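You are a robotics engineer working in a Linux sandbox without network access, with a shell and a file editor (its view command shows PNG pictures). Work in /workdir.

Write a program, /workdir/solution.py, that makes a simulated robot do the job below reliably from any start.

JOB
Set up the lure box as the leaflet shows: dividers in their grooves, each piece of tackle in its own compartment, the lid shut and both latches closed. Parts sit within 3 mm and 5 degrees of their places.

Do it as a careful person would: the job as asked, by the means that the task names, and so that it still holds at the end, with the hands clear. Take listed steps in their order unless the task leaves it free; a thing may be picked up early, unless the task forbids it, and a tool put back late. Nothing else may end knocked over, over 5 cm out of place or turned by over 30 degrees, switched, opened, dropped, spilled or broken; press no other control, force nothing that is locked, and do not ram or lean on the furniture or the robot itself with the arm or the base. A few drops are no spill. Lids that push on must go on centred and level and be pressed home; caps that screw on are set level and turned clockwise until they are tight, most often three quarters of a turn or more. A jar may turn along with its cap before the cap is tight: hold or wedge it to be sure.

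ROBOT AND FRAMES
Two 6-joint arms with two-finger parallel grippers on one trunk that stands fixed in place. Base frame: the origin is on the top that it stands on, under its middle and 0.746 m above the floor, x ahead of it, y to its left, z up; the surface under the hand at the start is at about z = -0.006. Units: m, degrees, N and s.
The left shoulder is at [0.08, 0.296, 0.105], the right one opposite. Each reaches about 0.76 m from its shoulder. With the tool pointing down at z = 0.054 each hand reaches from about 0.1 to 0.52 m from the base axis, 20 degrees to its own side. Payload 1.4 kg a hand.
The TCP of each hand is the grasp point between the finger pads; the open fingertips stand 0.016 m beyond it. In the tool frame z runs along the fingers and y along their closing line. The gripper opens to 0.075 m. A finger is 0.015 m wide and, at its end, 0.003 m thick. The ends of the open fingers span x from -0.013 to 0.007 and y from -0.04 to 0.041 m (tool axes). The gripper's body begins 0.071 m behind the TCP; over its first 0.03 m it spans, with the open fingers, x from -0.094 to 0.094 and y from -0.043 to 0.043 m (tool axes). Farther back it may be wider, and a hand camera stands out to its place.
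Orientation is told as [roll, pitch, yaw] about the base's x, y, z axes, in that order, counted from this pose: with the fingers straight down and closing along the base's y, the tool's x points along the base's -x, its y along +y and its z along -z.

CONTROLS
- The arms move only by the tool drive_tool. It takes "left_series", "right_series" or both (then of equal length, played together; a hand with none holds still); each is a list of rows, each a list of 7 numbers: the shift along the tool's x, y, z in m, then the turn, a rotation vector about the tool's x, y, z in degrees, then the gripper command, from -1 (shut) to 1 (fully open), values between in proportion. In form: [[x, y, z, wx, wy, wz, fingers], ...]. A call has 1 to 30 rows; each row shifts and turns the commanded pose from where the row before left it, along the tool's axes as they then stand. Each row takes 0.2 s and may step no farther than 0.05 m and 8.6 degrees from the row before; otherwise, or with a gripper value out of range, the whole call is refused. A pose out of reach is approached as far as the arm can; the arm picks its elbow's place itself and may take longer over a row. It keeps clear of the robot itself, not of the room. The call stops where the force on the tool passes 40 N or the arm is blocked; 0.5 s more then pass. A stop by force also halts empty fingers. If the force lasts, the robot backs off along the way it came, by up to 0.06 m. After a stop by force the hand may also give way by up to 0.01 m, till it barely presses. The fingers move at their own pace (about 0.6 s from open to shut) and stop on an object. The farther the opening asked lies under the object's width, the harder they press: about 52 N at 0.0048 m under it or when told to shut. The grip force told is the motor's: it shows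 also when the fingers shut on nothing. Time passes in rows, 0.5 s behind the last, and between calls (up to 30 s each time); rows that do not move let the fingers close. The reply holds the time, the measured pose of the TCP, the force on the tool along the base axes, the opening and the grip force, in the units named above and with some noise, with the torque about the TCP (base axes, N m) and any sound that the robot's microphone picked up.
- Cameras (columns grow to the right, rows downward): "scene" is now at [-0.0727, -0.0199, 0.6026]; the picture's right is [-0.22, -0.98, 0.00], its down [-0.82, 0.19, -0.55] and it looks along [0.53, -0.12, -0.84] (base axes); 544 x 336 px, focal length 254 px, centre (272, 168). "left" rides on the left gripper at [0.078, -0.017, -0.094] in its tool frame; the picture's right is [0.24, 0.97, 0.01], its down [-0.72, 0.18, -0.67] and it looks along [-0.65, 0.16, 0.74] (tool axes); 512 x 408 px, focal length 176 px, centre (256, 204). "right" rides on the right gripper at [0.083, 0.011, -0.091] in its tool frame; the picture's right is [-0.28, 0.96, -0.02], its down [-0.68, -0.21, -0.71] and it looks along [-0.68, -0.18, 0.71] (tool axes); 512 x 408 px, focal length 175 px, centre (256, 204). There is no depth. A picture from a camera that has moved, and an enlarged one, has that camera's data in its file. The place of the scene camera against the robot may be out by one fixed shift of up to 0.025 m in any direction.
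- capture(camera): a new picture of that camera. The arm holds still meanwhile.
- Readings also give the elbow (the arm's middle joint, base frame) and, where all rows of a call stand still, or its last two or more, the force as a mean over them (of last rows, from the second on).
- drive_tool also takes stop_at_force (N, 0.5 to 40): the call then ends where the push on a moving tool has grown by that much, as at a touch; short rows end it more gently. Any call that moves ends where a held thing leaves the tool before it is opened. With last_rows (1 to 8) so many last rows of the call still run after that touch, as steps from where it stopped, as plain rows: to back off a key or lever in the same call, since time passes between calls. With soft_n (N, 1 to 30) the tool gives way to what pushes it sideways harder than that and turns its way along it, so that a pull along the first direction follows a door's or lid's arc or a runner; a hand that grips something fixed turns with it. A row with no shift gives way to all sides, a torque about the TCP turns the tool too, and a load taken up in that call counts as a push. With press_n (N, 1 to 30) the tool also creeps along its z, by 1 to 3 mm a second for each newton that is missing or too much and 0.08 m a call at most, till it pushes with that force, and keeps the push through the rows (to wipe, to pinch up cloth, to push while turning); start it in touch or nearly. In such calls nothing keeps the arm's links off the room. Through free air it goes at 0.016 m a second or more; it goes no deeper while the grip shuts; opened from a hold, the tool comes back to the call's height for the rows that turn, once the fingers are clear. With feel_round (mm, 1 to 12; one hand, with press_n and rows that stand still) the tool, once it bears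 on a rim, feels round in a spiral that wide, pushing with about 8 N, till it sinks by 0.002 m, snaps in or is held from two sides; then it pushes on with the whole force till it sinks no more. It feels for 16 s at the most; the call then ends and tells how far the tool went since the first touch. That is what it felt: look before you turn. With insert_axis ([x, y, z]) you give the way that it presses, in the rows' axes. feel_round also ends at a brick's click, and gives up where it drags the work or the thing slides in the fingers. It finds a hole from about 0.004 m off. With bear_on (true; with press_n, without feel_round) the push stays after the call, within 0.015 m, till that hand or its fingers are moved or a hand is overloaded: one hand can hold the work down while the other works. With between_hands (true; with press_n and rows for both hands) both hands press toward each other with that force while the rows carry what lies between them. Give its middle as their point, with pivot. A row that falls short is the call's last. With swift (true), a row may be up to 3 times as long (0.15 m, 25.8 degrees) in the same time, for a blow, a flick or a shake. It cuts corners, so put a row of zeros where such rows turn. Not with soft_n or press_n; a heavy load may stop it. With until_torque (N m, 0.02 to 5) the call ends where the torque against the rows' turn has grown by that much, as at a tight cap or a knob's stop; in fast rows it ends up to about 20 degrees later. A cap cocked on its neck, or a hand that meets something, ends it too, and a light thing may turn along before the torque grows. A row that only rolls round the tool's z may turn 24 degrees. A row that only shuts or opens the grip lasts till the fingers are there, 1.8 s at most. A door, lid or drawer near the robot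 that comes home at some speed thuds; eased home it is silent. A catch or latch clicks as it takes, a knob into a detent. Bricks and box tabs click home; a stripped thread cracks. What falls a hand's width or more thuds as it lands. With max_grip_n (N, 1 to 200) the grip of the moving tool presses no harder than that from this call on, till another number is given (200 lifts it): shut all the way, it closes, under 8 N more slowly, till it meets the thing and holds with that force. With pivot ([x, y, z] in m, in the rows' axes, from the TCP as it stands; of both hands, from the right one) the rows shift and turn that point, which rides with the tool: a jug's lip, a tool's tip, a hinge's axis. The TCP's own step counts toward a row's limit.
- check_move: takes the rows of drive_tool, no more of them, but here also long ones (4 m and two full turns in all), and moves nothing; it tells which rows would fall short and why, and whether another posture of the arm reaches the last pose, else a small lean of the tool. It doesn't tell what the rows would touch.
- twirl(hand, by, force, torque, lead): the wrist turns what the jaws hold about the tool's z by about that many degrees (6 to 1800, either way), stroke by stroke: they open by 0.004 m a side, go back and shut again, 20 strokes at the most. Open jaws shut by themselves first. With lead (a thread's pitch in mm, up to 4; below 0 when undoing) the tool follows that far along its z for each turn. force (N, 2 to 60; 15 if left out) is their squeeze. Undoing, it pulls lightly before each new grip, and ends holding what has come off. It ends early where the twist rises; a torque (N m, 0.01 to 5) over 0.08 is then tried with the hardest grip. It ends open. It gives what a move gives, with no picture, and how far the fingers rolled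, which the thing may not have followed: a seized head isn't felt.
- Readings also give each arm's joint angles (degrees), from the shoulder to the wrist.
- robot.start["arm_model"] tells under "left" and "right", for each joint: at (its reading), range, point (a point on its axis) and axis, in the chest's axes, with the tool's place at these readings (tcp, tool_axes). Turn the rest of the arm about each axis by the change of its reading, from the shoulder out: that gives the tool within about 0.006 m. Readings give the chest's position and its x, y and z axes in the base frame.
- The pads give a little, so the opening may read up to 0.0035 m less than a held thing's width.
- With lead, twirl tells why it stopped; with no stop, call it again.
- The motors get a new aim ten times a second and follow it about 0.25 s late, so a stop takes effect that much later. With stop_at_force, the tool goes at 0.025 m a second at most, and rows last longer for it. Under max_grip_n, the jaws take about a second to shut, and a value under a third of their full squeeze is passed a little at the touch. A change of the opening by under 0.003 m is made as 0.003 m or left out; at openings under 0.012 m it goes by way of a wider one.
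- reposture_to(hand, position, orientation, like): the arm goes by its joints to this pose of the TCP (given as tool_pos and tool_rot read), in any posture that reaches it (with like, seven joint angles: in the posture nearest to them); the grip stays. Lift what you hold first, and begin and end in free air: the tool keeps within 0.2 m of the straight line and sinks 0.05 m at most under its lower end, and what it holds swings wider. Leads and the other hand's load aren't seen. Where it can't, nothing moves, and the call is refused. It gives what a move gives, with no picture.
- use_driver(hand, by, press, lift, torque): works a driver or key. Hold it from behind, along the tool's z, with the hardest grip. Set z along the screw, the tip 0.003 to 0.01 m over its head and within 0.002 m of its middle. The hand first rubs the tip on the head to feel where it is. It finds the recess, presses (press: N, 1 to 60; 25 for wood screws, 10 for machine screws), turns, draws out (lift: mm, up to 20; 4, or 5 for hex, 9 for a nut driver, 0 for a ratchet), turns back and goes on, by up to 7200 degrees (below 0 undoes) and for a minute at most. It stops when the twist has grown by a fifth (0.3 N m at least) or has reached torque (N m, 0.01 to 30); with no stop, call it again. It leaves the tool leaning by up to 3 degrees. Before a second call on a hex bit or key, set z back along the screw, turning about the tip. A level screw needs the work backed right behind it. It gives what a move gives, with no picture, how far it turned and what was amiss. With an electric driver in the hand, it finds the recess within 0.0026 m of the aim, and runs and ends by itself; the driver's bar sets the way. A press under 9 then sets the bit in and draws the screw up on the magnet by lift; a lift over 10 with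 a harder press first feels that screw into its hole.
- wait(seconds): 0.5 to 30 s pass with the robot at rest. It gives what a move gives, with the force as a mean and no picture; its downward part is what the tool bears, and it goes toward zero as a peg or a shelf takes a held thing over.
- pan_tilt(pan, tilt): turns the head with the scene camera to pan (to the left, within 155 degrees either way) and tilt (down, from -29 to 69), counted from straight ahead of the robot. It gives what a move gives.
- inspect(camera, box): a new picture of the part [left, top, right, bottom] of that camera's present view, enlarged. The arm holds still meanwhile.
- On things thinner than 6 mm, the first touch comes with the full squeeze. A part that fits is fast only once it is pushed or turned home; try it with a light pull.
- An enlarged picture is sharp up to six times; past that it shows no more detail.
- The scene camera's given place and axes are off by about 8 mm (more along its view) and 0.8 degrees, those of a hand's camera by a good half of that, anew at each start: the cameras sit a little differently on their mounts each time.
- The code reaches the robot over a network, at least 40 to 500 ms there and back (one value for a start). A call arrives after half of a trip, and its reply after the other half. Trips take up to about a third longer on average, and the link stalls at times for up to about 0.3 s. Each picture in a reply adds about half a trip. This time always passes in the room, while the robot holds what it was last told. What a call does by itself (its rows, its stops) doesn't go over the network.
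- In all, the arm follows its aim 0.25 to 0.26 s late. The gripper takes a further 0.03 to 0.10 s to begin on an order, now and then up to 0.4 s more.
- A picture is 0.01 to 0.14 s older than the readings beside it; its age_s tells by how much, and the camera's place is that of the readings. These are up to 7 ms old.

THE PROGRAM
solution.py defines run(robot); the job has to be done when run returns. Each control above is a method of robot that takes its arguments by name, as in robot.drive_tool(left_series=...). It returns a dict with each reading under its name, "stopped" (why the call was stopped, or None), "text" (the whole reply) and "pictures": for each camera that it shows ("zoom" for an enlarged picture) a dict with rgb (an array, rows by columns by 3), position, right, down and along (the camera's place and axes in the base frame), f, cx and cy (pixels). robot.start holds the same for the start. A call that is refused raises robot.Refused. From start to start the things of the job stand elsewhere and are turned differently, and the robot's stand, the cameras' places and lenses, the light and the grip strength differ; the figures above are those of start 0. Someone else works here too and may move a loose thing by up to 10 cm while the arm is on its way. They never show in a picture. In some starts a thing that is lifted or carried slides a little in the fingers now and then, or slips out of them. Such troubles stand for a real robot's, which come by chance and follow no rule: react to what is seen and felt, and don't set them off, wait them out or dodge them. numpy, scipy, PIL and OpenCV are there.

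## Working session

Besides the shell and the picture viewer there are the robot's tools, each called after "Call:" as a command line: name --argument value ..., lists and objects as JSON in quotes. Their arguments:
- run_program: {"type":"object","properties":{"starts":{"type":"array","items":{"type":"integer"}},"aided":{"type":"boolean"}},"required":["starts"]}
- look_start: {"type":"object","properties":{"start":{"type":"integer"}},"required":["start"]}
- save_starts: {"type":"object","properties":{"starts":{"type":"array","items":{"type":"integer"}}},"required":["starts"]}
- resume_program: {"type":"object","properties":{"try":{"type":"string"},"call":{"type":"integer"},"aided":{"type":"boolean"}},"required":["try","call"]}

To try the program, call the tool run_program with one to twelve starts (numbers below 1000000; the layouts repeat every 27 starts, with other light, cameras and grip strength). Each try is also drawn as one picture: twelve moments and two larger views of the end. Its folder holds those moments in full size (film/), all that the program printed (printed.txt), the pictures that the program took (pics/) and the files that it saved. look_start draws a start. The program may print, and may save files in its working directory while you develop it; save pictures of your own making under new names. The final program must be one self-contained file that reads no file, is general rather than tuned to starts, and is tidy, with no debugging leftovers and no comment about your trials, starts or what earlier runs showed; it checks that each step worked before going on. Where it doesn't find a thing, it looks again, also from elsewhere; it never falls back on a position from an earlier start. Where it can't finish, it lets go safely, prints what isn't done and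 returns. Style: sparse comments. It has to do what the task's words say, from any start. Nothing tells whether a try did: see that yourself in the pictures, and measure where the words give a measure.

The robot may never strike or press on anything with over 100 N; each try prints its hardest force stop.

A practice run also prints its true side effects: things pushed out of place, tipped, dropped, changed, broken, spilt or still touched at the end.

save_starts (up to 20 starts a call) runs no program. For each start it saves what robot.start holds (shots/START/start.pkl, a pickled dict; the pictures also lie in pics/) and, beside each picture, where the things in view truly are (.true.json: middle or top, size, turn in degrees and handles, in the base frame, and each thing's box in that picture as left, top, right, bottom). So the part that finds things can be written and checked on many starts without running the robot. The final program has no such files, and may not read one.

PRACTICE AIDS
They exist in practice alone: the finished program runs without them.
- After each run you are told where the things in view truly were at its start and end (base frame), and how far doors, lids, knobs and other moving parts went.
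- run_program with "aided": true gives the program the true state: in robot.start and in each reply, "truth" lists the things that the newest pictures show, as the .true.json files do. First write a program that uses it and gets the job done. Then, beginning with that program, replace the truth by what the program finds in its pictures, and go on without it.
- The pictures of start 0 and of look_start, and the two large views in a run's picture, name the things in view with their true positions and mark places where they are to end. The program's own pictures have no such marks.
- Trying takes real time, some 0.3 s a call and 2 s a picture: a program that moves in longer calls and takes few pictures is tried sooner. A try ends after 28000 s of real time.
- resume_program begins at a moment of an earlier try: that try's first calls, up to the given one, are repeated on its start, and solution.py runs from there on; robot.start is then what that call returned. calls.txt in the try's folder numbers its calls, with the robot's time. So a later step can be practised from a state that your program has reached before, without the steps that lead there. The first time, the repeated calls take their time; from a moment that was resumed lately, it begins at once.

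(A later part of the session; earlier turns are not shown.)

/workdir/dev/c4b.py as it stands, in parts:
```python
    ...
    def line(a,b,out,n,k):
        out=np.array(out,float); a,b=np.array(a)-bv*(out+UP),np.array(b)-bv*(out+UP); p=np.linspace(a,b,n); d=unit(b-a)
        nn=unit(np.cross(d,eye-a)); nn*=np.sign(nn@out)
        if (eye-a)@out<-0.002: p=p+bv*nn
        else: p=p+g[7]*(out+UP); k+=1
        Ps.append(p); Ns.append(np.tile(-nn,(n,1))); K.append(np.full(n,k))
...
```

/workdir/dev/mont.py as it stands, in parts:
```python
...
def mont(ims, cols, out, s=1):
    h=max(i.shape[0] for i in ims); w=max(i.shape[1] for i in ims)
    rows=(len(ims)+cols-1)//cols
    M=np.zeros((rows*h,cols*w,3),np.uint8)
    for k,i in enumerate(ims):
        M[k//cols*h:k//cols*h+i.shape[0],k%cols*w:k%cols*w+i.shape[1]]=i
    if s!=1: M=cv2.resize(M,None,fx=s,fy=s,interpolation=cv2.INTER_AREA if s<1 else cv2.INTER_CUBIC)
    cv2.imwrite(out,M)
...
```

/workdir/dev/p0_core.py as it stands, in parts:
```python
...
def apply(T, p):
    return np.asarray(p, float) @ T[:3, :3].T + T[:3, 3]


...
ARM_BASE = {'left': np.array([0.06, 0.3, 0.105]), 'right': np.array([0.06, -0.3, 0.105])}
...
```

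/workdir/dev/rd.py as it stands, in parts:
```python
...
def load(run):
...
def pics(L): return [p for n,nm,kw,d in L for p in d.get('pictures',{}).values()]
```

```bash
cd /workdir && cat dev/dbg.py dev/logwrap.py dev/r10.py dev/mk.sh dev/lib.py; cat dev/r7.py; wc runs/024_start114/printed.txt; du -sh runs/024_start114 runs; ls runs/024_start114/pics | wc -l; df -h /workdir | tail -1
```

```text
MM = np.array([1e3] * 3 + [57.3] * 3)
LOG = []


def local(A, B):
    D = inv(A) @ B
    return (np.r_[D[:3, 3], rotvec(D[:3, :3])] * MM).round(1)


def log(*a):
    text = ' '.join('%.3f' % x if isinstance(x, (float, np.floating)) else np.array2string(x, precision=3, suppress_small=True, max_line_width=300) if isinstance(x, np.ndarray) else str(x) for x in a)
    if LOG:
        LOG[0](text)


def true_pose(t):
    return pose([*t['centre'][:2], t['foot_top_z'][0]], rz(t['yaw']))


def check(job, thing, T):
    """estimate minus truth, in the box's axes"""
    TT = getattr(job.rig.robot, 'seen_truth', None)
    if not isinstance(TT, dict) or 'box' not in TT:
        return ''
    word = thing.name.split()[-1]
    Bt = true_pose(TT['box']) @ pose([0, 0.002, 0])
    B = job.scene.B
    c = apply(T, [0, 0, getattr(thing, 'height', 0.039) / 2])
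    e = [(((c - B[:3, 3]) - (t['centre'] - Bt[:3, 3])) @ B[:3, :3] * 1e3, t) for t in TT['now'] if t['name'].endswith(word)]
    if not e:
        return 'truth: none'
    e, t = min(e, key=lambda a: norm(a[0]))
    return 'est-truth %s yaw %.1f tilt %s' % (e.round(1), wrap(yaw_of(T) - t['yaw'], 180 if thing.alike else 360) if word in ('divider', 'crankbait') else 0, t.get('tilt'))


class Logged:
    def __init__(self, robot):
        import pickle
        self._r, self.start, self.Refused, self.n = robot, robot.start, robot.Refused, 0
        self._f = open('log.pkl', 'wb'); self._p = pickle; self.seen_truth = {}; self.t = 0
        self._put('start', {}, robot.start)
        out = open('out.txt', 'w')
        LOG[:] = [lambda text: (out.write('%d %.0f %s\n' % (self.n, self.t, text)), out.flush())]

    def _put(self, name, kw, r):
        d = dict(r)
        self.t = d.get('time_s', self.t)
        if d.get('truth') and d.get('pictures'):
            self.seen_truth['now'] = (d['truth'] if name == 'capture' and self.moved else d['truth'] + self.seen_truth.get('now', []))
            self.moved = False
            for t in d['truth']:
                if t['name'] == 'lure box': self.seen_truth['box'] = t
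        if name == 'drive_tool': self.moved = True
        if d.get('heard'): log('HEARD', d['heard'])
        if d.get('stopped'): log('STOPPED', d['stopped'])
        d['pictures'] = {k: {a: b for a, b in v.items() if a != 'rgb'} for k, v in r.get('pictures', {}).items()}
        self._p.dump((self.n, name, kw, d), self._f); self._f.flush()

    def note(self, name, **kw):
        self._p.dump((self.n, 'note:' + name, kw, {}), self._f); self._f.flush()

    def __getattr__(self, name):
        def call(**kw):
            self.n += 1
            r = getattr(self._r, name)(**kw)
            self._put(name, kw, r)
            return r
        return call


def run(robot):
    robot = Logged(robot) if not hasattr(robot,'L') else robot; job=Job(robot); sc=job.scene; JOB.append(job)
    try:
        job.raise_arms(); job.survey()
        for step,args in [(job.fit_divider,g) for g in GROOVES]+[(job.stow,t) for t in sc.tackle]:
            try: job.persist(step,args,tries=4)
            except Trouble as e:
                log('FAILED',e)
                if any(a.opening==0 and a.width>0.0006 for a in job.arms.values()): break
        job.park(); job.rig.close_up(job.face(sc.B[:3,3]),job.box_outline())
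    except Exception:
        import traceback; log(traceback.format_exc())
    job.rig.turn_head(120,0); job.rig.wide('right')
JOB=[]
#!/bin/sh
cd /workdir; cat dev/p[0-9]_*.py dev/dbg.py dev/logwrap.py dev/$1.py > solution.py; python3 -m pyflakes solution.py 2>/dev/null; python3 -c "import solution"
from scipy.optimize import least_squares
import glob,sys
sys.path.insert(0,'/workdir/dev')
from rd import *
from mont import mont
import truth
exec(compile(''.join(open(f).read() for f in sorted(glob.glob('/workdir/dev/p[0-9]*_*.py'))+['/workdir/dev/dbg.py']),'parts','exec'))

def rect(v,o,a,b,ra,rb,s=5000,gamma=0.6):
    A,Bb=np.meshgrid(np.arange(ra[0],ra[1],1/s),np.arange(rb[1],rb[0],-1/s))
    im=(255*(sample(v.rgb,v.project(np.array(o)+A[...,None]*np.array(a)+Bb[...,None]*np.array(b)))[:,:,::-1]/255)**gamma).astype('u1').copy()
    st=0.01 if s<9000 else 0.005
    for i in range(int(np.ceil(ra[0]/st)),int(ra[1]/st)+1):
        x=int(round((i*st-ra[0])*s)); cv2.putText(im,'%d'%round(i*st*1e3),(x-8,10),0,0.35,(0,0,255))
        for j in range(int(np.ceil(rb[0]/st)),int(rb[1]/st)+1):
            y=int(round((rb[1]-j*st)*s)); cv2.circle(im,(x,y),1,(0,255,255),-1); cv2.putText(im,'%d'%round(j*st*1e3),(0,y+3),0,0.35,(0,0,255))
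    return im

def plot(series,w=400,h=220,title=''):
    im=np.full((h,w,3),255,np.uint8); X=np.concatenate([s[0] for s in series]); Y=np.concatenate([s[1] for s in series])
    x0,x1,y0,y1=X.min(),X.max()+1e-9,Y.min(),Y.max()+1e-9; f=lambda x,y:(int(40+(x-x0)/(x1-x0)*(w-50)),int(h-18-(y-y0)/(y1-y0)*(h-36)))
    if y0<0<y1: cv2.line(im,f(x0,0),f(x1,0),(200,200,200))
    for s,c in zip(series,[(255,0,0),(0,0,255),(0,150,0),(0,150,200),(200,0,200),(0,0,0)]*9):
        for a in zip(*s): cv2.circle(im,f(*a),2,c,-1)
    for t,p in (('%.2f'%y0,(0,h-18)),('%.2f'%y1,(0,22)),('%.2f'%x0,(40,h-3)),('%.2f'%x1,(w-45,h-3)),(title,(60,11))): cv2.putText(im,t,p,0,0.38,(0,0,0))
    return im


class Replay:
    """feeds a logged run's replies back in order"""
    class Refused(Exception): pass
    class End(Exception): pass
    def __init__(s,run,strict=True):
        s.L=[e for e in load(run) if not e[1].startswith('note:')]; s.start=s.L[0][3]; s.i=0; s.strict=strict
    def note(s,*a,**k): pass
    def __getattr__(s,name):
        def call(**kw):
            s.i+=1
            if s.i>=len(s.L): raise s.End()
            n,nm,k,d=s.L[s.i]
            if nm!=name: raise s.End(f'call {n}: logged {nm}, asked {name}')
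            return d
        return call

def views_of(run):
    """every picture of a run as a View, with the uncalibrated rig"""
    R=Replay(run); rig=Rig(R); out=[]
    for n,nm,kw,d in R.L[1:]:
        rig.call(nm,**kw)
        for c,p in d.get('pictures',{}).items():
            v=rig.view(p['camera'],p); v.n=n; v.truth=d.get('truth'); v.call=nm; out.append(v)
    return rig,out

def show(v,hid=True):
    im=v.rgb[:,:,::-1].clip(0,255).astype('u1').copy()
    if hid: cv2.drawContours(im,cv2.findContours(v.hidden,cv2.RETR_LIST,cv2.CHAIN_APPROX_NONE)[0],-1,(0,255,255),1)
    return im

class Still:
    def __init__(s,n): s.start=pickle.load(open(f'/workdir/shots/{n}/start.pkl','rb'))
STARTS=sorted(int(s) for s in os.listdir('/workdir/shots'))
def true_box(T):
    t=[t for t in T if t['name']=='lure box']
    return pose([*t[0]['centre'][:2],t[0]['foot_top_z'][0]],rz(t[0]['yaw']))@pose([0,0.002,0]) if t else None
def start_view(n,cam='scene'):
    rig=Rig(Still(n)); return rig,rig.view(cam,rig.lenses[cam])
def draw_block(im,v,b,col=(0,255,255)):
    C=corners(b); ok=apply(inv(v.T),C)[:,2]>0.01; uv=v.project(C)
    for i in range(8):
        for j in range(i):
            if bin(i^j).count('1')==1 and ok[i] and ok[j]: cv2.line(im,tuple((uv[i]*16).astype(int)),tuple((uv[j]*16).astype(int)),col,1,cv2.LINE_AA,4)

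def calibrated_job(run,count=8):
    """survey by replay, then feed the logged hand close-ups of the box to the filter"""
    import io,contextlib
    R=Replay(run); job=Job(R); rig=job.rig; k=0; job.cal_views=[]
    with contextlib.redirect_stdout(io.StringIO()):
        while R.L[R.i+1][1]=='drive_tool': rig.call('drive_tool')
        job.survey()
    while k<count and R.i+1<len(R.L):
        n,nm,kw,d=R.L[R.i+1]; rig.call(nm,**kw)
        if kw.get('camera')=='right':
            v=rig.view('right',list(d['pictures'].values())[0]); job.cal_views.append(v)
            if R.L[R.i+1][1]!='inspect': k+=job.known.learn_box(v,box_bands,(0.025,0.015,0.012,0.008)[min(k,3)])>0.4
    job.overview.T=job.known.camera(job.overview)
    return job

def more_views(job):
    """go on through the log, yielding (call number, view, truth)"""
    R=job.rig.robot; white={}
    while R.i+1<len(R.L):
        n,nm,kw,d=R.L[R.i+1]; job.rig.call(nm,**kw)
        for p in d.get('pictures',{}).values():
            c=p['camera']; v=job.rig.view(c,p); v.call=nm; v.n=n; v.truth=d.get('truth'); yield v
def true_pose(t): return pose([*t['centre'][:2],t['foot_top_z'][0]],rz(t['yaw']))
def draw_shape(im,v,shape,T,screens=(),col=(0,0,255)):
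    for p in v.project(apply(T,shape.seen(v,T,screens)[0])): cv2.circle(im,tuple(np.round(p*16).astype(int)),10,col,-1,cv2.LINE_AA,4)
MM=np.array([1e3]*3+[57.3]*3)
def local(A,B): D=inv(A)@B; return (np.r_[D[:3,3],rotvec(D[:3,:3])]*MM).round(1)

LID = 0.172
def lid_frame(B, angle): return B @ pose([0, 0.087, 0.045], rx(-angle))
def latch_frame(B, x, angle): return B @ pose([x, -0.088, 0.022], rx(angle))
def world(rig, side, lid=130, latch=70):
    B=rig.known.box(); o=rig.arms['left' if side=='right' else 'right']
    bl=[block(pose(),[-2,-2,-1],[2,2,B[2,3]]),block(B,BOX*[-1,-1,0],BOX),drum(pose([0.66,0.0,0]),0.16,0,0.3),block(pose([0.55,0.32,0],rz(53)),[0,-2,0],[1,2,2])]
    if lid is not None: bl+=[block(lid_frame(B,lid),[-.135,-.184,-.002],[.135,0,.005])]
    if latch is not None: bl+=[block(latch_frame(B,x,latch),[-.018,-.008,0],[.018,.007,.031]) for x in(-.075,.075)]
    return bl+[around(p) for p in body_parts(o.side,o.q,o.width)]
def go(rig,arm,q,**k):
    way=Space(arm.side,world(rig,arm.side,**k),arm.width).route(arm.q,q); r=arm.follow(way[1:])
    if r: print('go stopped',r)
def tr(rig,cam='right'):
    r=rig.call('capture',camera=cam); t={x['name']:x for x in r['truth']}
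    return ' '.join('%s=%s'%(n[-12:] if 'latch' not in n else n[:5],x.get('now',(x['centre'],x.get('yaw'),x.get('tilt')))) for n,x in t.items() if 'lure box' in n)+' F%s w%.1f %s'%(rig.reply['right_wrist_force'],rig.arms['right'].width*1e3,rig.sounds)
def calibrate(rig,arm):
    rng=np.random.default_rng(0); B=rig.known.box(); S=Space(arm.side,world(rig,arm.side),OPEN); Q=[]
    v=rig.view(arm.side,rig.lenses[arm.side]); top=apply(B,BOX*[[1,1,1],[1,-1,1],[-1,1,1],[-1,-1,1]])
    while len(Q)<60:
        eye=apply(B,rng.uniform([-.2,-.22,.16],[.2,.08,.3])); R=rot(rng.normal(size=3)*[.45,.45,0])@rz(rng.uniform(0,360))@DOWN
        m=rig.known.hand_camera(arm.side); T=pose(eye-R@m[:3,3],R); q=arm.solve(T,5); v.T=T@m
        if q is not None and R[2,2]<-.6 and v.shows(v.project(top),15).all() and S.clearance(q)>0.035: Q.append(q)
    done=[]
    for k in range(8):
        q=min(Q,key=lambda q:norm(q-arm.q)) if not done else max(Q,key=lambda q:min(norm((q-d)*[1,1.5,1.5,1,1,.4]) for d in done)); done.append(q)
        go(rig,arm,q)
        if k<3: a=rig.known.learn_box(rig.wide(arm.side),box_bands,0.025 if k==0 else 0.015)
        else: a=rig.known.learn_box(rig.close_up(arm.side,corners(block(rig.known.box(),BOX*[-1.1,-1.1,0],BOX*1.1)),2),box_bands,0.008)
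        0 and print('cal',q.round(),round(a,2),(rig.known.x[:4]*1e3).round(1),rig.known.x[28:37].round(2),(rig.known.x[37:]*1e3).round(1))
def run(robot):
    np.set_printoptions(suppress=True,linewidth=200)
    robot = Logged(robot); rig=Rig(robot); R=rig.arms['right']; L=rig.arms['left']
    t=[t for t in robot.start['truth'] if t['name']=='lure box'][0]
    rig.known.rough_box=pose([*t['centre'][:2],t['foot_top_z'][0]],rz(t['yaw']))@pose([0,.002,0]); rig.known.cov[:4,:4]=np.diag(np.square([.002,.002,.002,.01]))
    for arm in (L,R):
        T=arm.T; az=arm.q[0]
        arm.follow([ik(arm.side,pose(T[:3,3]+[0,0,0.04],rz(az)@ry(-10)@rz(-az)@T[:3,:3])),np.array([az,-15,70,70,0,0.])])
    calibrate(rig,R); robot.note('calibrated',x=rig.known.x,cov=rig.known.cov,rough=rig.known.rough_box)
    B=rig.known.box(); w=0.06; R.set_fingers(w)
    def cage(a,x,lean,tilt,flip):
        Rt=B[:3,:3]@rx(lean)@rz(flip)@DOWN@ry(tilt); E=apply(lid_frame(B,a),[x,-LID,0])
        return pose(E-B[:3,:3]@rx(lean)@[0,(w/2-0.004)*np.clip((a-90)/20,-1,1),0]+Rt[:,2]*(0.02-TIP),Rt)
    S=Space('right',world(rig,'right',None),w); best=None; A=np.arange(130,4,-5)
    for x in (-.11,-.05,.05,.11):
      for flip in (0,180):
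        for tilt in range(-60,61,15):
          for l0,l1 in ((0,0),(-20,0),(0,20),(20,20),(-20,-20),(20,0)):
            way=[R.solve(cage(a,x,np.interp(a,[15,130],[l1,l0]),tilt,flip),3) for a in A]
            if any(q is None for q in way): continue
            T0=fk('right',way[0])@pose([0,0,-.04]); q0=R.solve(T0,3)
            if q0 is None: continue
            c=min(S.clearance(q) for q in way[:-5]); sc=min(c,.025)*1e3-abs(tilt)*.1-abs(l0+10)*.2-abs(l1-10)*.2
            if best is None or sc>best[0]: best=(sc,(x,flip,tilt,l0,l1,c),q0,way)
    print(best[:2]); go(rig,R,best[2]); way=best[3]
    R.follow(way[:13],0.01,rest=15); print(tr(rig)); R.follow(way[13:],0.008); print(tr(rig))
    R.glide(shifted(R.T,B[:3,:3]@[0,-.015,.01]),0.005); R.glide(R.T@pose([0,0,-.03])); print(tr(rig))
    go(rig,R,np.array([20,-5,100,70,0,0.]),lid=0); robot.note('lid shut'); print('calls',robot.n)
    R.set_fingers(0.07); w=0.07
    for x,lean in ((.075,5),(-.075,-10)):
        def push(a,tilt,flip,out=0.):
            Rb=B[:3,:3]@rx(lean); Rt=Rb@rz(flip)@DOWN@ry(tilt); lip=apply(latch_frame(B,x,a),[0,-.008,.029])
            return pose(lip+Rb@[0,-R.width*0-0.003-out,-0.007]-Rt[:,2]*TIP,Rt)
        R.set_fingers(0,20); S=Space('right',world(rig,'right',0,None),0); best=None; A=np.arange(70,-1,-10)
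        for flip in (0,180):
            for tilt in range(-40,41,10):
                way=[R.solve(push(70,tilt,flip,.012),3)]+[R.solve(push(a,tilt,flip),3) for a in A]
                if any(q is None for q in way): continue
                sc=S.clearance(way[0])*1e3-abs(tilt)*.2
                if best is None or sc>best[0]: best=(sc,tilt,flip,way)
        print('latch',x,best[:3]); go(rig,R,best[3][0],lid=0)
        R.follow(best[3][1:],0.003); print(tr(rig))
        def at(): return (apply(inv(B)@R.T,[0,0,TIP])*1e3).round(1)
        if x<0:
            for k in range(1,7): R.glide(push(0,*best[1:3],-0.002*k),0.003); print(k,at(),tr(rig))
        R.glide(shifted(R.T,B[:3,:3]@[0,-.01,.02])); print('off',tr(rig))
        if x>0:
            R.set_fingers(0.045,40); Rt=B[:3,:3]@rx(8)@rz(best[2])@DOWN@ry(best[1])
            T=pose(apply(B,[x,-.103+.0225,.049])-Rt[:,2]*TIP,Rt); R.glide(shifted(T,[0,0,.015])); R.glide(T,.003); print(at(),tr(rig))
            for k in range(1,6): R.glide(shifted(T,[0,0,-.003*k]),.003); print('down',k,at(),tr(rig))
            for w in (.04,.035,.03,.025): R.set_fingers(w); print(at(),rig.reply['right_grip_force'],tr(rig))
            R.set_fingers(.04); R.glide(shifted(T,[0,0,.03])); print(tr(rig))
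0 0 0 runs/024_start114/printed.txt
70M	runs/024_start114
583M	runs
458
/dev/vda        252G  2.4G   79G   3% /
```

```bash
cd /workdir && ls -la runs/023_start114 runs/022_start114 runs/021_start114 runs/020_start0; for r in runs/02[0-4]*; do echo $r $(ls $r/pics | wc -l) $(du -sm $r | cut -f1); done; head -c 1500 runs/024_start114/calls.txt; tail -n 5 runs/024_start114/calls.txt | cut -c1-300; ls runs/024_start114/pics | tail -4; cat dev/rd.py; grep -c -E "capture|inspect" runs/024_start114/calls.txt
```

```text
runs/020_start0:
total 1892
drwxr-xr-x  4 agent agent    4096 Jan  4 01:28 .
drwxr-xr-x 41 agent agent    4096 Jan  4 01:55 ..
-rw-r--r--  1 agent agent    1781 Jan  1  1970 calls.txt
drwxr-xr-x  2 agent agent    4096 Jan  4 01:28 film
-rw-r--r--  1 agent agent 1492160 Jan  1  1970 film.png
-rw-r--r--  1 agent agent  368598 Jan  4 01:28 log.pkl
drwxr-xr-x  2 agent agent    4096 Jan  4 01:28 pics
-rw-r--r--  1 agent agent    2732 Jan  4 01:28 printed.txt
-rw-r--r--  1 agent agent   47928 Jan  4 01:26 solution.py

runs/021_start114:
total 1536
drwxr-xr-x  4 agent agent    4096 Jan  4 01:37 .
drwxr-xr-x 41 agent agent    4096 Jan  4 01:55 ..
-rw-r--r--  1 agent agent    1260 Jan  1  1970 calls.txt
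drwxr-xr-x  2 agent agent    4096 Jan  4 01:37 film
-rw-r--r--  1 agent agent 1212365 Jan  1  1970 film.png
-rw-r--r--  1 agent agent  259804 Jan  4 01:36 log.pkl
-rw-r--r--  1 agent agent     726 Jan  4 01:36 out.txt
drwxr-xr-x  2 agent agent    4096 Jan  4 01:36 pics
-rw-r--r--  1 agent agent     425 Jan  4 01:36 printed.txt
-rw-r--r--  1 agent agent   68760 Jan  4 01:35 solution.py

runs/022_start114:
total 1624
drwxr-xr-x  4 agent agent    4096 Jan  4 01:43 .
drwxr-xr-x 41 agent agent    4096 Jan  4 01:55 ..
-rw-r--r--  1 agent agent    2901 Jan  1  1970 calls.txt
drwxr-xr-x  2 agent agent    4096 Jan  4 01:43 film
-rw-r--r--  1 agent agent 1342564 Jan  1  1970 film.png
-rw-r--r--  1 agent agent  213544 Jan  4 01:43 log.pkl
-rw-r--r--  1 agent agent    1702 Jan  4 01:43 out.txt
drwxr-xr-x  2 agent agent   12288 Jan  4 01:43 pics
-rw-r--r--  1 agent agent       0 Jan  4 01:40 printed.txt
-rw-r--r--  1 agent agent   66957 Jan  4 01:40 solution.py

runs/023_start114:
total 1820
drwxr-xr-x  4 agent agent    4096 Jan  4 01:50 .
drwxr-xr-x 41 agent agent    4096 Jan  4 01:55 ..
-rw-r--r--  1 agent agent    2130 Jan  1  1970 calls.txt
drwxr-xr-x  2 agent agent    4096 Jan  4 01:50 film
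-rw-r--r--  1 agent agent 1338324 Jan  1  1970 film.png
-rw-r--r--  1 agent agent  425373 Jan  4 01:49 log.pkl
-rw-r--r--  1 agent agent    1096 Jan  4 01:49 out.txt
drwxr-xr-x  2 agent agent    4096 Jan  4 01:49 pics
-rw-r--r--  1 agent agent       0 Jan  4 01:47 printed.txt
-rw-r--r--  1 agent agent   70127 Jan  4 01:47 solution.py
runs/020_start0 74 14
runs/021_start108 106 19
runs/021_start113 106 18
runs/021_start114 80 16
runs/021_start119 106 20
runs/022_start113 106 18
runs/022_start114 202 35
runs/022_start119 198 33
runs/023_start108 106 19
runs/023_start113 106 18
runs/023_start114 106 20
runs/023_start119 106 20
runs/024_start114 458 70
runs/024_start119 542 80
1 6.4 s drive_tool
2 9.2 s drive_tool
3 10.7 s pan_tilt
4 10.9 s capture
5 12.4 s pan_tilt
6 12.7 s capture
7 13.2 s inspect
8 13.7 s inspect
9 14.1 s inspect
10 14.6 s inspect
11 15.1 s inspect
12 15.4 s inspect
13 15.8 s inspect
14 16.2 s inspect
15 16.6 s inspect
16 17.1 s inspect
17 19.2 s pan_tilt
18 19.4 s capture
19 21.3 s pan_tilt
20 21.6 s capture
21 25.3 s pan_tilt
22 25.5 s capture
23 31.7 s drive_tool
24 32.0 s capture
25 32.3 s inspect
26 37.0 s drive_tool
27 37.4 s capture
28 37.7 s inspect
29 42.0 s drive_tool
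30 42.2 s capture
31 42.6 s inspect
32 49.9 s drive_tool
33 54.3 s drive_tool
34 54.5 s capture
35 54.9 s inspect
36 60.0 s drive_tool
37 60.3 s capture
38 60.7 s inspect
39 66.0 s drive_tool
40 66.2 s capture
41 66.7 s inspect
42 73.8 s drive_tool
43 76.2 s drive_tool
44 76.4 s capture
45 76.8 s inspect
46 84.2 s drive_tool
47 86.7 s drive_tool
48 87.0 s capture
49 87.4 s inspect
50 92.6 s pan_tilt
51 92.8 s capture
52 97.1 s drive_tool
53 97.4 s capture
54 97.8 s inspect
55 100.2 s drive_tool
56 101.4 s drive_tool
57 102.8 s drive_tool
58 103.9 s drive_tool
59 105.1 s drive_tool
60 107.5 s drive_tool
61 113.8 s drive_tool
62 114.0 s capture
63 114.5 s inspect
64 115.0 s capture
65 115.4 s inspect
66 115.8 s inspect
67 117.4 s drive_tool
68 118.6 s drive_tool
69 119.7 s drive_tool
70 120.9 s drive_tool
71 122.1 s drive_tool
72 124.3 s drive_tool
73 126.2 s drive_tool
74 126.5 s capture
75 127.0 s inspect
76 127.4 s capture
77 127.8 s inspect
78 128.2 s i658 1001.0 s capture
659 1001.4 s inspect
660 1004.4 s pan_tilt
661 1004.6 s capture
662 1005.0 s capture
704_scene.json
704_scene.png
705_right.json
705_right.png
import pickle, glob, cv2, numpy as np, os
np.set_printoptions(precision=4,suppress=True,linewidth=170)
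class P(dict):
    def __missing__(s,k):
        if k=='rgb': s['rgb']=cv2.imread(s['file'])[:,:,::-1].copy(); return s['rgb']
        raise KeyError(k)
def load(run):
    out=[]; d0=f'/workdir/runs/{run}'
    files=sorted((f for f in glob.glob(d0+'/pics/*.png') if not os.path.basename(f).startswith('000_')),key=lambda f:int(os.path.basename(f).split('_')[0])); i=0
    last=None
    with open(d0+'/log.pkl','rb') as f:
        while True:
            try: n,nm,kw,d=pickle.load(f)
            except Exception: break
            if 'left_tool_pos' in d: last=d
            for c in list(d.get('pictures',{})):
                p=P(d['pictures'][c]); p['camera']=kw.get('camera',c); p['n']=n; p['reading']=last; p['kind']=c
                if nm=='start': p['file']=f'{d0}/pics/000_{c}.png'
                else: p['file']=files[i] if i<len(files) else None; i+=1
                d['pictures'][c]=p
            out.append((n,nm,kw,d))
    return out
def pics(L): return [p for n,nm,kw,d in L for p in d.get('pictures',{}).values()]
226
```

View /workdir/runs/024_start114/film.png

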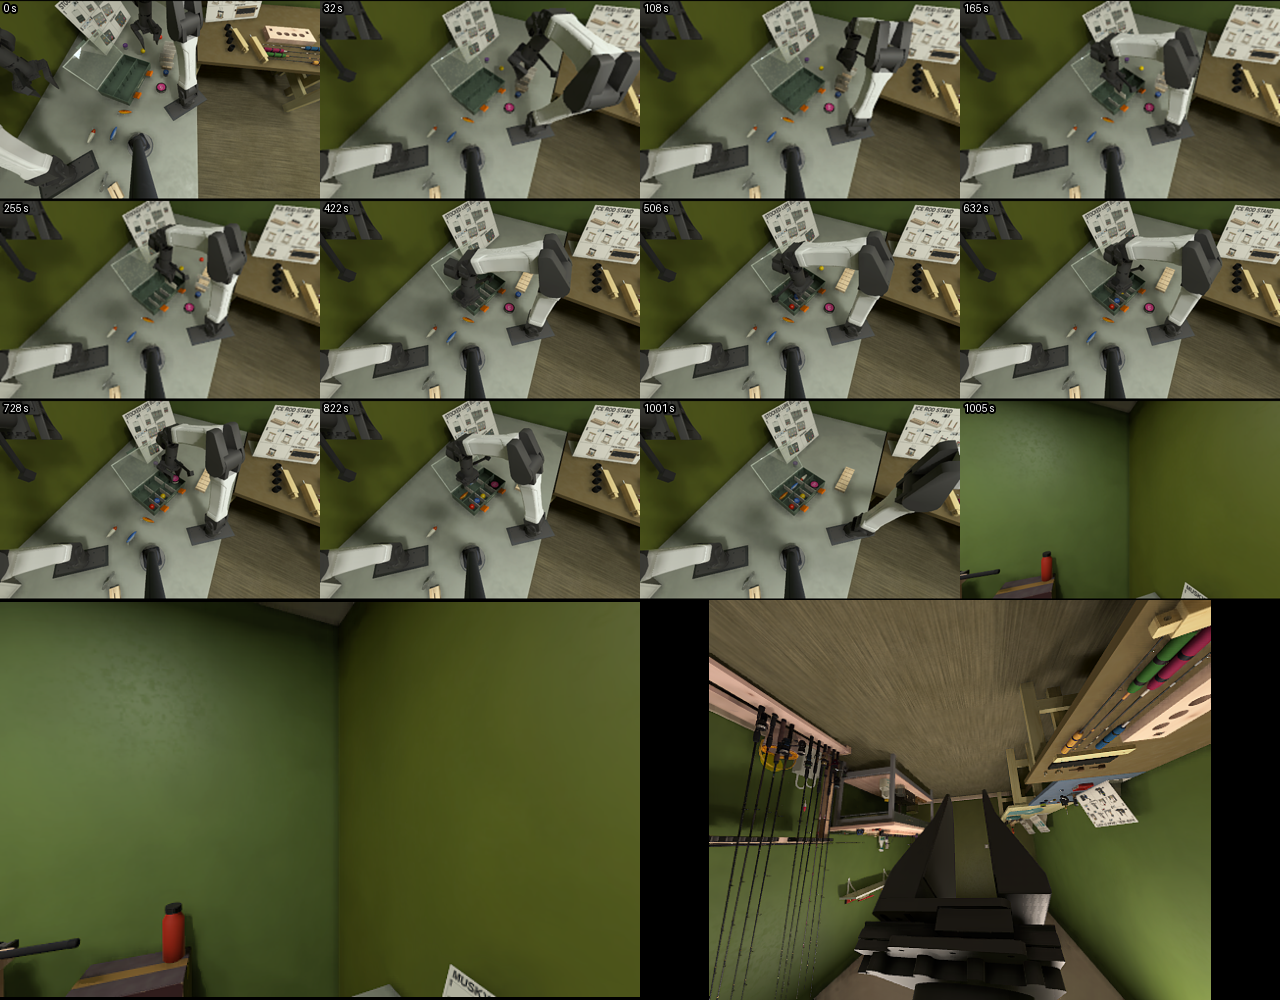

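```bash
cd /workdir && cp solution.py /tmp/sol_r10.py && cat > solution.py <<'E'
import os
def run(robot):
    open('a_small.txt','w').write('x'*20000)
    open('m_big.bin','wb').write(os.urandom(3000000))
    open('z_small.txt','w').write('x'*20000)
    print(os.getcwd(), os.listdir('.'))
    robot.pan_tilt(pan=120,tilt=0); robot.capture(camera='scene')
    print(os.listdir('.'))
E
```

```text
(no output)
```

Call:
run_program --starts '[114]' --aided true

```text
start 114: the program ran to its end; ended at 3 s after 2 calls; force stops 0; side effects: none; picture: runs/025_start114/film.png
truly, at the start (base frame, m): lure box middle [0.347, -0.108, 0.018], turned -54.0 degrees; divider middle [0.31, -0.347, 0.021], turned -42.0 degrees; divider middle [0.342, -0.362, 0.021], turned -43.0 degrees; divider middle [0.369, -0.384, 0.021], turned -42.0 degrees; divider middle [0.386, -0.415, 0.021], turned -42.0 degrees; divider middle [0.412, -0.438, 0.021], turned -42.0 degrees; divider middle [0.437, -0.461, 0.021], turned -42.0 degrees; split shot tub middle [0.268, -0.313, 0.009], turned -9.0 degrees; round bobber middle [0.491, -0.284, 0.012], turned -109.0 degrees; swivel tub middle [0.584, -0.21, 0.009], turned -110.0 degrees; leader spool middle [0.203, -0.239, 0.004], turned -19.0 degrees; small crankbait middle [0.181, -0.008, 0.004], turned -124.0 degrees; small crankbait middle [0.11, 0.08, 0.004], turned -49.0 degrees; small crankbait middle [0.161, 0.169, 0.004], turned 133.0 degrees; right lure box latch middle [0.307, -0.228, 0.023], turned to 70.0 degrees (shut 0.0, open 70.0); divider block middle [0.373, -0.403, 0.004], turned -42.0 degrees
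truly, at the end (base frame, m): lure box middle [0.347, -0.108, 0.018], turned -54.0 degrees; divider middle [0.31, -0.347, 0.021], turned -42.0 degrees; divider middle [0.342, -0.362, 0.021], turned -43.0 degrees; divider middle [0.369, -0.384, 0.021], turned -42.0 degrees; divider middle [0.386, -0.415, 0.021], turned -42.0 degrees; divider middle [0.412, -0.438, 0.021], turned -42.0 degrees; divider middle [0.437, -0.461, 0.021], turned -42.0 degrees; split shot tub middle [0.268, -0.313, 0.009], turned -9.0 degrees; round bobber middle [0.491, -0.284, 0.012], turned -109.0 degrees; right lure box latch middle [0.307, -0.228, 0.023], turned to 70.0 degrees (shut 0.0, open 70.0); divider block middle [0.373, -0.403, 0.004], turned -42.0 degrees; lure box lid middle [0.466, -0.022, 0.106], turned to 130.0 degrees (shut 0.0, open 130.0); leaflet middle [0.799, -0.167, 0.128], turned -48.0 degrees
truly, parts that move: right lure box latch turns from 0 (shut) to 70 (open) degrees: 70 at the start, 70 to 70 on the way, 70 at the end; lure box lid turns from 0 (shut) to 130 (open) degrees: 130 at the start, 130 to 130 on the way, 130 at the end
/workdir/runs/025_start114 ['.link', 'solution.py', 'a_small.txt', 'm_big.bin', 'printed.txt', 'pics', 'z_small.txt']
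['.link', 'solution.py', 'a_small.txt', 'm_big.bin', 'printed.txt', 'pics', 'z_small.txt']
```

```bash
cd /workdir && ls -la runs/025*; cp /tmp/sol_r10.py solution.py
```

```text
total 3736
drwxr-xr-x  4 agent agent    4096 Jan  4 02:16 .
drwxr-xr-x 42 agent agent    4096 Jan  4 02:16 ..
-rw-r--r--  1 agent agent   20000 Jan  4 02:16 a_small.txt
-rw-r--r--  1 agent agent      33 Jan  1  1970 calls.txt
drwxr-xr-x  2 agent agent    4096 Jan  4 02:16 film
-rw-r--r--  1 agent agent  753581 Jan  1  1970 film.png
-rw-r--r--  1 agent agent 3000000 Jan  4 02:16 m_big.bin
drwxr-xr-x  2 agent agent    4096 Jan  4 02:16 pics
-rw-r--r--  1 agent agent     209 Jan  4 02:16 printed.txt
-rw-r--r--  1 agent agent     303 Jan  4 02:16 solution.py
-rw-r--r--  1 agent agent   20000 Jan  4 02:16 z_small.txt
```

```bash
cd /workdir && sed -i "s/if not hasattr(robot,'L') else robot/if type(robot).__name__!='Replay' else robot/" dev/r10.py && cat dev/layouts.py dev/truth.py dev/mont.py && cat dev/g9.py && python3 -c "
import pickle; L=pickle.load(open('dev/layouts.pkl','rb')); print(sorted(L)); print(L[119])" | cut -c1-1500; cat runs/020_start0/printed.txt | cut -c1-220
```

```text
from lib import *
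import pickle,os
S=sorted(int(s) for s in os.listdir('/workdir/shots'))
def boxof(T):
    t=[t for t in T if t['name']=='lure box']
    return pose([*t[0]['centre'][:2],t[0]['foot_top_z'][0]],rz(t[0]['yaw']))@pose([0,0.002,0]) if t else None
TT={s:truth.things(s) for s in S}
out={}
for s in S:
    B=boxof(TT[s])
    if B is None: print('nobox',s); continue
    items=[]
    for s2 in [s]+[k for k in S if k%27==s%27 and k!=s]:
        B2=boxof(TT[s2])
        if B2 is None: continue
        for t in TT[s2]:
            if 'size' not in t or t['name']=='lure box': continue
            P=B@inv(B2)@pose(t['centre'],rz(t['yaw']))
            n={'divider':6,'round bobber':2,'small crankbait':3}.get(t['name'],1); same=[p for nm,p in items if nm==t['name']]
            if len(same)<n and all(norm(p[:3,3]-P[:3,3])>0.02 for p in same): items.append((t['name'],P))
    out[s]=dict(B=B,items=items)
pickle.dump(out,open('dev/layouts.pkl','wb'))
ims=[]
for s in [s for s in out if s>=108][:40]:
    o=out[s]; im=np.full((300,220,3),255,np.uint8); B=o['B']
    px=lambda p:(int(60+p[0]*190),int(115-p[1]*190))
    for b in ARM_BASE.values(): cv2.circle(im,px(b),int(.5*190),(200,200,200)); cv2.circle(im,px(b),6,(0,0,0),-1)
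    cv2.circle(im,px([0,0]),7,(90,90,90),-1)
    cv2.fillConvexPoly(im,np.array([px(apply(B,[x,y,0])) for x,y in((-.135,-.085),(.135,-.085),(.135,.085),(-.135,.085))]),(60,90,60))
    cv2.polylines(im,[np.array([px(apply(B,[x,y,0])) for x,y in((-.135,.2),(.135,.2),(.135,.085),(-.135,.085))])],1,(160,190,160))
    for nm,P in o['items']:
        if nm=='divider': cv2.line(im,px(apply(P,[0,-.04,0])),px(apply(P,[0,.04,0])),(0,0,0))
        elif 'crank' in nm: cv2.line(im,px(apply(P,[-.035,0,0])),px(apply(P,[.035,0,0])),(0,120,255),2)
        elif 'block' not in nm: cv2.circle(im,px(P[:3,3]),5 if 'spool' in nm else 3,(0,0,255) if 'bob' in nm else (255,0,0) if 'tub' in nm else (255,0,255),-1)
    cv2.putText(im,'%d n%d'%(s,len(o['items'])),(2,12),0,0.4,(0,0,0)); ims.append(im)
mont(ims,8,'pics/a.png')
d=lambda p,side: np.hypot(*(p[:2]-ARM_BASE[side][:2]))
for nm in ('divider','crank','tub','bobber','spool'):
    print(nm,np.percentile([max([min(d(P[:3,3],'right'),d(P[:3,3],'left')) for n,P in o['items'] if nm in n] or [0]) for o in out.values()],[25,50,75,90,97,100]).round(3),
      'min',np.percentile([min([d(P[:3,3],'right') for n,P in o['items'] if nm in n] or [1]) for o in out.values()],[0,3,10,25]).round(3))
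print('div right',np.percentile([max([d(P[:3,3],'right') for n,P in o['items'] if 'divider' in n] or [0]) for o in out.values()],[25,50,75,90,97,100]).round(3))
pl=[[x,y,0] for x in(-.11,.088) for y in(-.042,.042)]
print('box',np.percentile([max(d(p,'right') for p in apply(o['B'],pl)) for o in out.values()],[0,25,50,75,90,97,100]).round(3),np.percentile([min(d(p,'right') for p in apply(o['B'],pl)) for o in out.values()],[0,3,25,50,100]).round(3))
print('base in box frame',np.array([apply(inv(o['B']),ARM_BASE['right'])[:2] for o in out.values()]).round(2).tolist())
import json,sys
def things(s):
    out=[]
    for c in ('scene','left','right'):
        for t in json.load(open(f'shots/{s}/pics/000_{c}.true.json'))['things']:
            if not any(o['name']==t['name'] and o.get('centre')==t.get('centre') for o in out): out.append(t)
    return out
if __name__=='__main__':
  for s in range(27):
    T=things(s)
    print('---',s)
    for n in sorted(set(t['name'] for t in T)):
        L=[t for t in T if t['name']==n]
        print('  ',n, L[0].get('size'), ' | '.join('%.3f %.3f %.3f y%s'%(*t['centre'],t.get('yaw',t.get('now'))) for t in L))
import sys, cv2, numpy as np
def mont(ims, cols, out, s=1):
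    h=max(i.shape[0] for i in ims); w=max(i.shape[1] for i in ims)
    rows=(len(ims)+cols-1)//cols
    M=np.zeros((rows*h,cols*w,3),np.uint8)
    for k,i in enumerate(ims):
        M[k//cols*h:k//cols*h+i.shape[0],k%cols*w:k%cols*w+i.shape[1]]=i
    if s!=1: M=cv2.resize(M,None,fx=s,fy=s,interpolation=cv2.INTER_AREA if s<1 else cv2.INTER_CUBIC)
    cv2.imwrite(out,M)
if __name__=='__main__':
    out=sys.argv[1]; cols=int(sys.argv[2]); s=float(sys.argv[3]); ims=[]
    for f in sys.argv[4:]:
        i=cv2.imread(f); cv2.putText(i,f[-34:],(3,12),0,0.4,(0,255,255),1); ims.append(i)
    mont(ims,cols,out,s)
import sys; sys.path.insert(0,'/workdir/dev')
from lib import *
import time
ims=[]
WOOD=Shape(corners(block(pose(),RACK*[-1,-1,0],RACK)))
for n in (108,113,114,119):
    job=calibrated_job(f'023_start{n}'); sc=job.scene; TT=truth.things(n); F=sc.B@inv(true_box(TT)); R=job.arms['right']
    T,a=sc.find_rack([job.overview],sc.B[:3,3],0.6); sc.set_rack(T); k=0
    F=pose(sc.B[:3,3]-true_box(TT)[:3,3])
    for v in more_views(job):
        if v.camera!='right': continue
        if v.call=='capture': k+=1
        if k==1 and v.call=='capture':
            t0=time.time()
            parts=[(WOOD,pose())]+[(Divider.faint_shape,pose([d.slot,d.shift,SLOT_FLOOR])) for d in sc.dividers]
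            T2,q=match([v],parts,sc.rack,[.006,.006,.001,0,0,.03]); print(n,'rack',local(sc.rack,T2),q,round(time.time()-t0,2)); sc.set_rack(T2)
            im=show(v,False)
            for d in sc.dividers:
                scr=[o.solid(o.T) for o in sc.dividers if o is not d]+[block(sc.rack,RACK*[-1,-1,0],RACK)]
                D,q=match([v],[(d.faint_shape,pose())],d.T,[.001,.012,.0005,0,.04,.01],scr,(0,0,.006))
                tr=min([F@true_pose(t) for t in v.truth if t['name']=='divider'],key=lambda A:norm(A[:2,3]-D[:2,3]))
                print('   ',local(d.T,D),q.round(2),'err',local(tr,D@pose([0,0,.02]))[:2]); draw_shape(im,v,d.faint_shape,D,scr)
            draw_shape(im,v,WOOD,T2,[o.solid(o.T) for o in sc.dividers],(255,0,0))
            ims.append(im[:260])
mont(ims,2,'/tmp/a.png',1.8)
[0, 1, 2, 3, 4, 5, 6, 7, 8, 9, 10, 11, 12, 13, 14, 15, 16, 17, 18, 19, 20, 21, 22, 23, 24, 25, 26, 27, 28, 40, 54, 55, 108, 109, 110, 111, 112, 113, 114, 115, 116, 117, 118, 119, 120, 121, 122, 123, 124, 125, 126, 127, 128, 129, 130, 131, 132, 133, 134, 135, 136, 137, 138, 139, 140, 141, 142, 143, 144, 145, 146, 147, 1009]
{'B': array([[ 0.99756405,  0.06975647,  0.        ,  0.43613951],
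       [-0.06975647,  0.99756405,  0.        , -0.20000487],
       [ 0.        ,  0.        ,  1.        , -0.004     ],
       [ 0.        ,  0.        ,  0.        ,  1.        ]]), 'items': [('divider', array([[-0.68199836,  0.7313537 ,  0.        ,  0.316     ],
       [-0.7313537 , -0.68199836,  0.        , -0.39      ],
       [ 0.        ,  0.        ,  1.        ,  0.021     ],
       [ 0.        ,  0.        ,  0.        ,  1.        ]])), ('divider', array([[-0.68199836,  0.7313537 ,  0.        ,  0.293     ],
       [-0.7313537 , -0.68199836,  0.        , -0.415     ],
       [ 0.        ,  0.        ,  1.        ,  0.021     ],
       [ 0.        ,  0.        ,  0.        ,  1.        ]])), ('divider', array([[-0.68199836,  0.7313537 ,  0.        ,  0.27      ],
       [-0.7313537 , -0.68199836,  0.        , -0.44      ],
       [ 0.        ,  0.        ,  1.        ,  0.021     ],
       [ 0.        ,  0.        ,  0.        ,  1.        ]])), ('divider', array([[-0.68199836,  0.7313537 ,  0.        ,  0.246     ],
       [-0.7313537 , -0.68199836,  0.        , -0.464     ],
       [ 0.        ,  0.        ,  1.        ,  0.021     ],
       [ 0.        ,  0.        ,  0.        ,  1.        ]])), ('divider', array([[-0.68199836,  0.7313537 ,  0.        ,  0.223     ],
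       [-0.7313537 , -0.68199836,  0.        , -0.489     ],
       [ 0.        ,  0.        ,  1.        ,  0.021     ],
       [ 0.        ,  0.        ,  0.        ,  1.        ]])), ('divider', array([[-0.68199836,  0.7313537 ,  0.        ,  0.2       ],
       [-0.7313537 , -0.68199836,  0.        , -0.514     ],
       [ 0.        ,  0.        ,  1.        ,  0.021     ],
       [ 0.        ,  0.        ,  0.        ,  1.        ]])), ('round bobber', array([[-0.15643447,  0.98768834,  0.        ,  0.192     ],
       [-0.98768834, -0.15643447,  0.        , -0.647     ],
       [ 0.        ,  0.        ,  1.        ,  0.013     ],
       [ 0.        ,  0.        ,  0.        ,  1.        ]])), ('split shot tub', array([[-0.88294759, -0.46947156,  0.        ,  0.129     ],
       [ 0.46947156, -0.88294759,  0.        , -0.4       ],
       [ 0.        ,  0.        ,  1.        ,  0.01      ],
       [ 0.        ,  0.        ,  0.        ,  1.        ]])), ('round bobber', array([[-0.15643447, -0.98768834,  0.        ,  0.195     ],
       [ 0.98768834, -0.15643447,  0.        , -0.082     ],
       [ 0.        ,  0.        ,  1.        ,  0.013     ],
       [ 0.        ,  0.        ,  0.        ,  1.        ]])), ('swivel tub', array([[-0.98768834,  0.15643447,  0.        ,  0.339     ],
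       [-0.15643447, -0.98768834,  0.        , -0.47      ],
       [ 0.        ,  0.        ,  1.        ,  0.01      ],
       [ 0.        ,  0.        ,  0.        ,  1.        ]])), ('leader spool', array([[-0.35836795, -0.93358043,  0.        ,  0.427     ],
       [ 0.93358043, -0.35836795,  0.        , -0.427     ],
       [ 0.        ,  0.        ,  1.        ,  0.005     ],
       [ 0.        ,  0.        ,  0.        ,  1.        ]])), ('small crankbait', array([[-0.37460659, -0.92718385,  0.        ,  0.39      ],
       [ 0.92718385, -0.37460659,  0.        , -0.025     ],
       [ 0.        ,  0.        ,  1.        ,  0.005     ],
       [ 0.        ,  0.        ,  0.        ,  1.        ]])), ('small crankbait', array([[ 2.41921896e-01,  9.70295726e-01,  0.00000000e+00,
         3.18000000e-01],
       [-9.70295726e-01,  2.41921896e-01,  0.00000000e+00,
         1.00000000e-03],
       [ 0.00000000e+00,  0.00000000e+00,  1.00000000e+00,
         5.00000000e-03],
       [ 0.00000000e+00,  0.00000000e+00,  0.00000000e+00,
         1.00000000e+00]])), ('small crankbait', array([[-0.42261826,  0.90630779,  0.        ,  0.278     ],
       [-0.90630779, -0.42261826,  0.        ,  0.074     ],
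       [ 0.        ,  0.        ,  1.        ,  0.005     ],
       [ 0.        ,  0.        ,  0.        ,  1.        ]])), ('lead weight', array([[-0.30901699,  0.95105652,  0.        ,  0.388     ],
       [-0.95105652, -0.30901699,  0.        ,  0.344     ],
       [ 0.        ,  0.        ,  1.        ,  0.007     ],
       [ 0.        ,  0.        ,  0.        ,  1.        ]]))]}
(17.0, (-0.11, 0, 0, 20, 20, np.float64(0.031342385703379994)))
lure box=([0.358, -0.046, 0.017], 4.0, 0) lure box lid=88.6 F[4.1, 5.3, 4.7] w60.0 []
lure box=([0.358, -0.044, 0.017], 3.0, 0) left =70.0 F[-0.5, 0.1, 2.5] w60.0 ['thud']
lure box=([0.358, -0.044, 0.017], 3.0, 0) left =70.0 F[-0.5, 1.6, -3.5] w60.0 ['thud']
calls 33
latch 0.075 (np.float64(13.184893951057994), -10, 0)
lure box=([0.358, -0.044, 0.017], 3.0, 0) right=7.8 F[-8.0, -4.7, -2.0] w0.0 ['thud']
off lure box=([0.358, -0.044, 0.017], 3.0, 0) right=7.8 F[-1.8, 1.1, -4.0] w0.0 ['thud']
[ 73.8 -79.4  48.4] lure box=([0.358, -0.044, 0.017], 3.0, 0) right=7.8 F[-1.2, 1.3, 2.5] w44.8 ['thud']
down 1 [ 74.7 -79.8  45.7] lure box=([0.358, -0.044, 0.017], 3.0, 0) right=7.8 F[-4.8, -0.4, 0.4] w44.8 ['thud']
down 2 [ 75.6 -79.3  44.9] lure box=([0.358, -0.044, 0.017], 3.0, 0) right=7.8 F[0.9, 0.7, 4.0] w44.8 ['thud']
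down 3 [ 75.5 -79.1  44.6] lure box=([0.358, -0.044, 0.017], 3.0, 0) right=7.8 F[3.2, 2.0, 5.6] w44.8 ['thud']
down 4 [ 75.7 -79.7  43.4] lure box=([0.358, -0.044, 0.017], 3.0, 0) right=7.8 F[4.6, 0.4, 10.1] w44.8 ['thud']
down 5 [ 75.5 -79.6  43.6] lure box=([0.358, -0.044, 0.017], 3.0, 0) right=7.8 F[5.6, -0.9, 11.0] w44.8 ['thud']
[ 75.9 -78.3  43.5] 6.2 lure box=([0.358, -0.045, 0.017], 3.0, 0) right=6.2 F[0.6, -1.9, 8.9] w41.0 ['thud']
[ 76.  -78.2  44. ] 5.5 lure box=([0.358, -0.044, 0.017], 4.0, 0) right=2.3 F[-0.2, -2.1, 7.7] w36.1 ['thud']
[ 76.  -78.2  44.3] 7.1 lure box=([0.358, -0.044, 0.017], 4.0, 0) right=-0.0 F[2.7, -0.9, 9.8] w31.5 ['thud', 'click']
[ 76.4 -78.7  44.6] 7.6 lure box=([0.358, -0.042, 0.017], 4.0, 0) right=-0.0 F[2.5, -0.7, 10.5] w27.0 ['thud', 'click']
lure box=([0.357, -0.039, 0.017], 5.0, 0) right=-0.0 F[-7.5, -2.6, -3.0] w39.9 ['thud', 'click']
latch -0.075 (np.float64(19.139465909644183), 0, 0)
lure box=([0.357, -0.037, 0.017], 4.0, 0) left =49.6 F[-4.3, -6.0, -0.7] w0.0 ['thud', 'click']
1 [ -76.6 -100.5   45.9] lure box=([0.357, -0.036, 0.017], 4.0, 0) left =50.6 F[-2.8, -4.9, -0.2] w0.0 ['thud', 'click']
2 [-77.1 -99.4  45.8] lure box=([0.357, -0.035, 0.017], 4.0, 0) left =50.6 F[-3.4, -6.1, 0.2] w0.0 ['thud', 'click']
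3 [-77.  -98.4  45.9] lure box=([0.357, -0.035, 0.017], 4.0, 0) left =50.8 F[-4.3, -6.7, 0.3] w0.0 ['thud', 'click']
4 [-76.7 -96.8  45.6] lure box=([0.357, -0.033, 0.017], 3.0, 0) left =51.2 F[-4.7, -6.2, 0.1] w0.0 ['thud', 'click']
5 [-77.  -94.7  45.5] lure box=([0.358, -0.032, 0.017], 3.0, 0) left =51.4 F[-4.1, -7.4, 0.6] w0.0 ['thud', 'click']
6 [-76.9 -93.1  45. ] lure box=([0.358, -0.03, 0.017], 2.0, 0) left =53.6 F[-3.5, -6.8, -0.2] w0.0 ['thud', 'click']
off lure box=([0.358, -0.03, 0.017], 2.0, 0) left =52.5 F[-0.9, 0.9, -4.0] w0.0 ['thud', 'click']
```

```bash
cd /workdir && cat > dev/h1.py <<'E'
import sys; sys.path.insert(0,'/workdir/dev')
from lib import *
L=load('020_start0'); P=pics(L)
print([(p['n'],p['camera'],p['kind']) for p in P][-22:])
ims=[]
for p in P[-22:]:
    im=p['rgb'][:,:,::-1].copy(); cv2.putText(im,str(p['n']),(3,14),0,.5,(0,255,255)); ims.append(im)
mont([ims[i] for i in (1,2,3,4,5,6,15,16,21)],3,'/tmp/a.png')
out=pickle.load(open('dev/layouts.pkl','rb'))
ims=[]
for s in range(108,135):
    o=out.get(s) or out[s-108]; im=np.full((330,250,3),255,np.uint8); B=o['B']
    px=lambda p:(int(30+p[0]*250),int(100-p[1]*250))
    for b in ARM_BASE.values(): cv2.circle(im,px(b),int(.55*250),(200,200,200)); cv2.circle(im,px(b),10,(0,0,0),-1)
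    cv2.circle(im,px([0,0]),12,(90,90,90),-1)
    cv2.fillConvexPoly(im,np.array([px(apply(B,[x,y,0])) for x,y in((-.135,-.085),(.135,-.085),(.135,.085),(-.135,.085))]),(60,90,60))
    cv2.polylines(im,[np.array([px(apply(B,[x,y,0])) for x,y in((-.135,.2),(.135,.2),(.135,.085),(-.135,.085))])],1,(160,190,160))
    for nm,P in o['items']:
        if nm=='divider': cv2.line(im,px(apply(P,[0,-.04,0])),px(apply(P,[0,.04,0])),(0,0,0))
        elif 'crank' in nm: cv2.line(im,px(apply(P,[-.035,0,0])),px(apply(P,[.035,0,0])),(0,120,255),3)
        elif 'leaflet' in nm: cv2.polylines(im,[np.array([px(apply(P,[x,y,0])) for x,y in((-.218,-.08),(.218,-.08),(.218,.08),(-.218,.08))])],1,(0,0,0))
        elif any(k in nm for k in ('spool','bob','tub')): cv2.circle(im,px(P[:3,3]),7 if 'spool' in nm else 4,(0,0,255) if 'bob' in nm else (255,0,0) if 'tub' in nm else (255,0,255),-1)
        elif 'block' not in nm: cv2.circle(im,px(P[:3,3]),6,(0,160,0),1); cv2.putText(im,nm[:8],px(P[:3,3]),0,0.3,(0,120,0))
    cv2.putText(im,'%d n%d'%(s,len(o['items'])),(2,12),0,0.45,(0,0,0)); ims.append(im)
mont(ims,7,'/tmp/b.png')
E
python3 dev/h1.py
```

```text
[(32, 'right', 'right'), (39, 'right', 'right'), (41, 'right', 'right'), (45, 'right', 'right'), (47, 'right', 'right'), (49, 'right', 'right'), (51, 'right', 'right'), (53, 'right', 'right'), (55, 'right', 'right'), (58, 'right', 'right'), (61, 'right', 'right'), (64, 'right', 'right'), (67, 'right', 'right'), (70, 'right', 'right'), (74, 'right', 'right'), (76, 'right', 'right'), (78, 'right', 'right'), (80, 'right', 'right'), (82, 'right', 'right'), (84, 'right', 'right'), (86, 'right', 'right'), (88, 'right', 'right')]
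```

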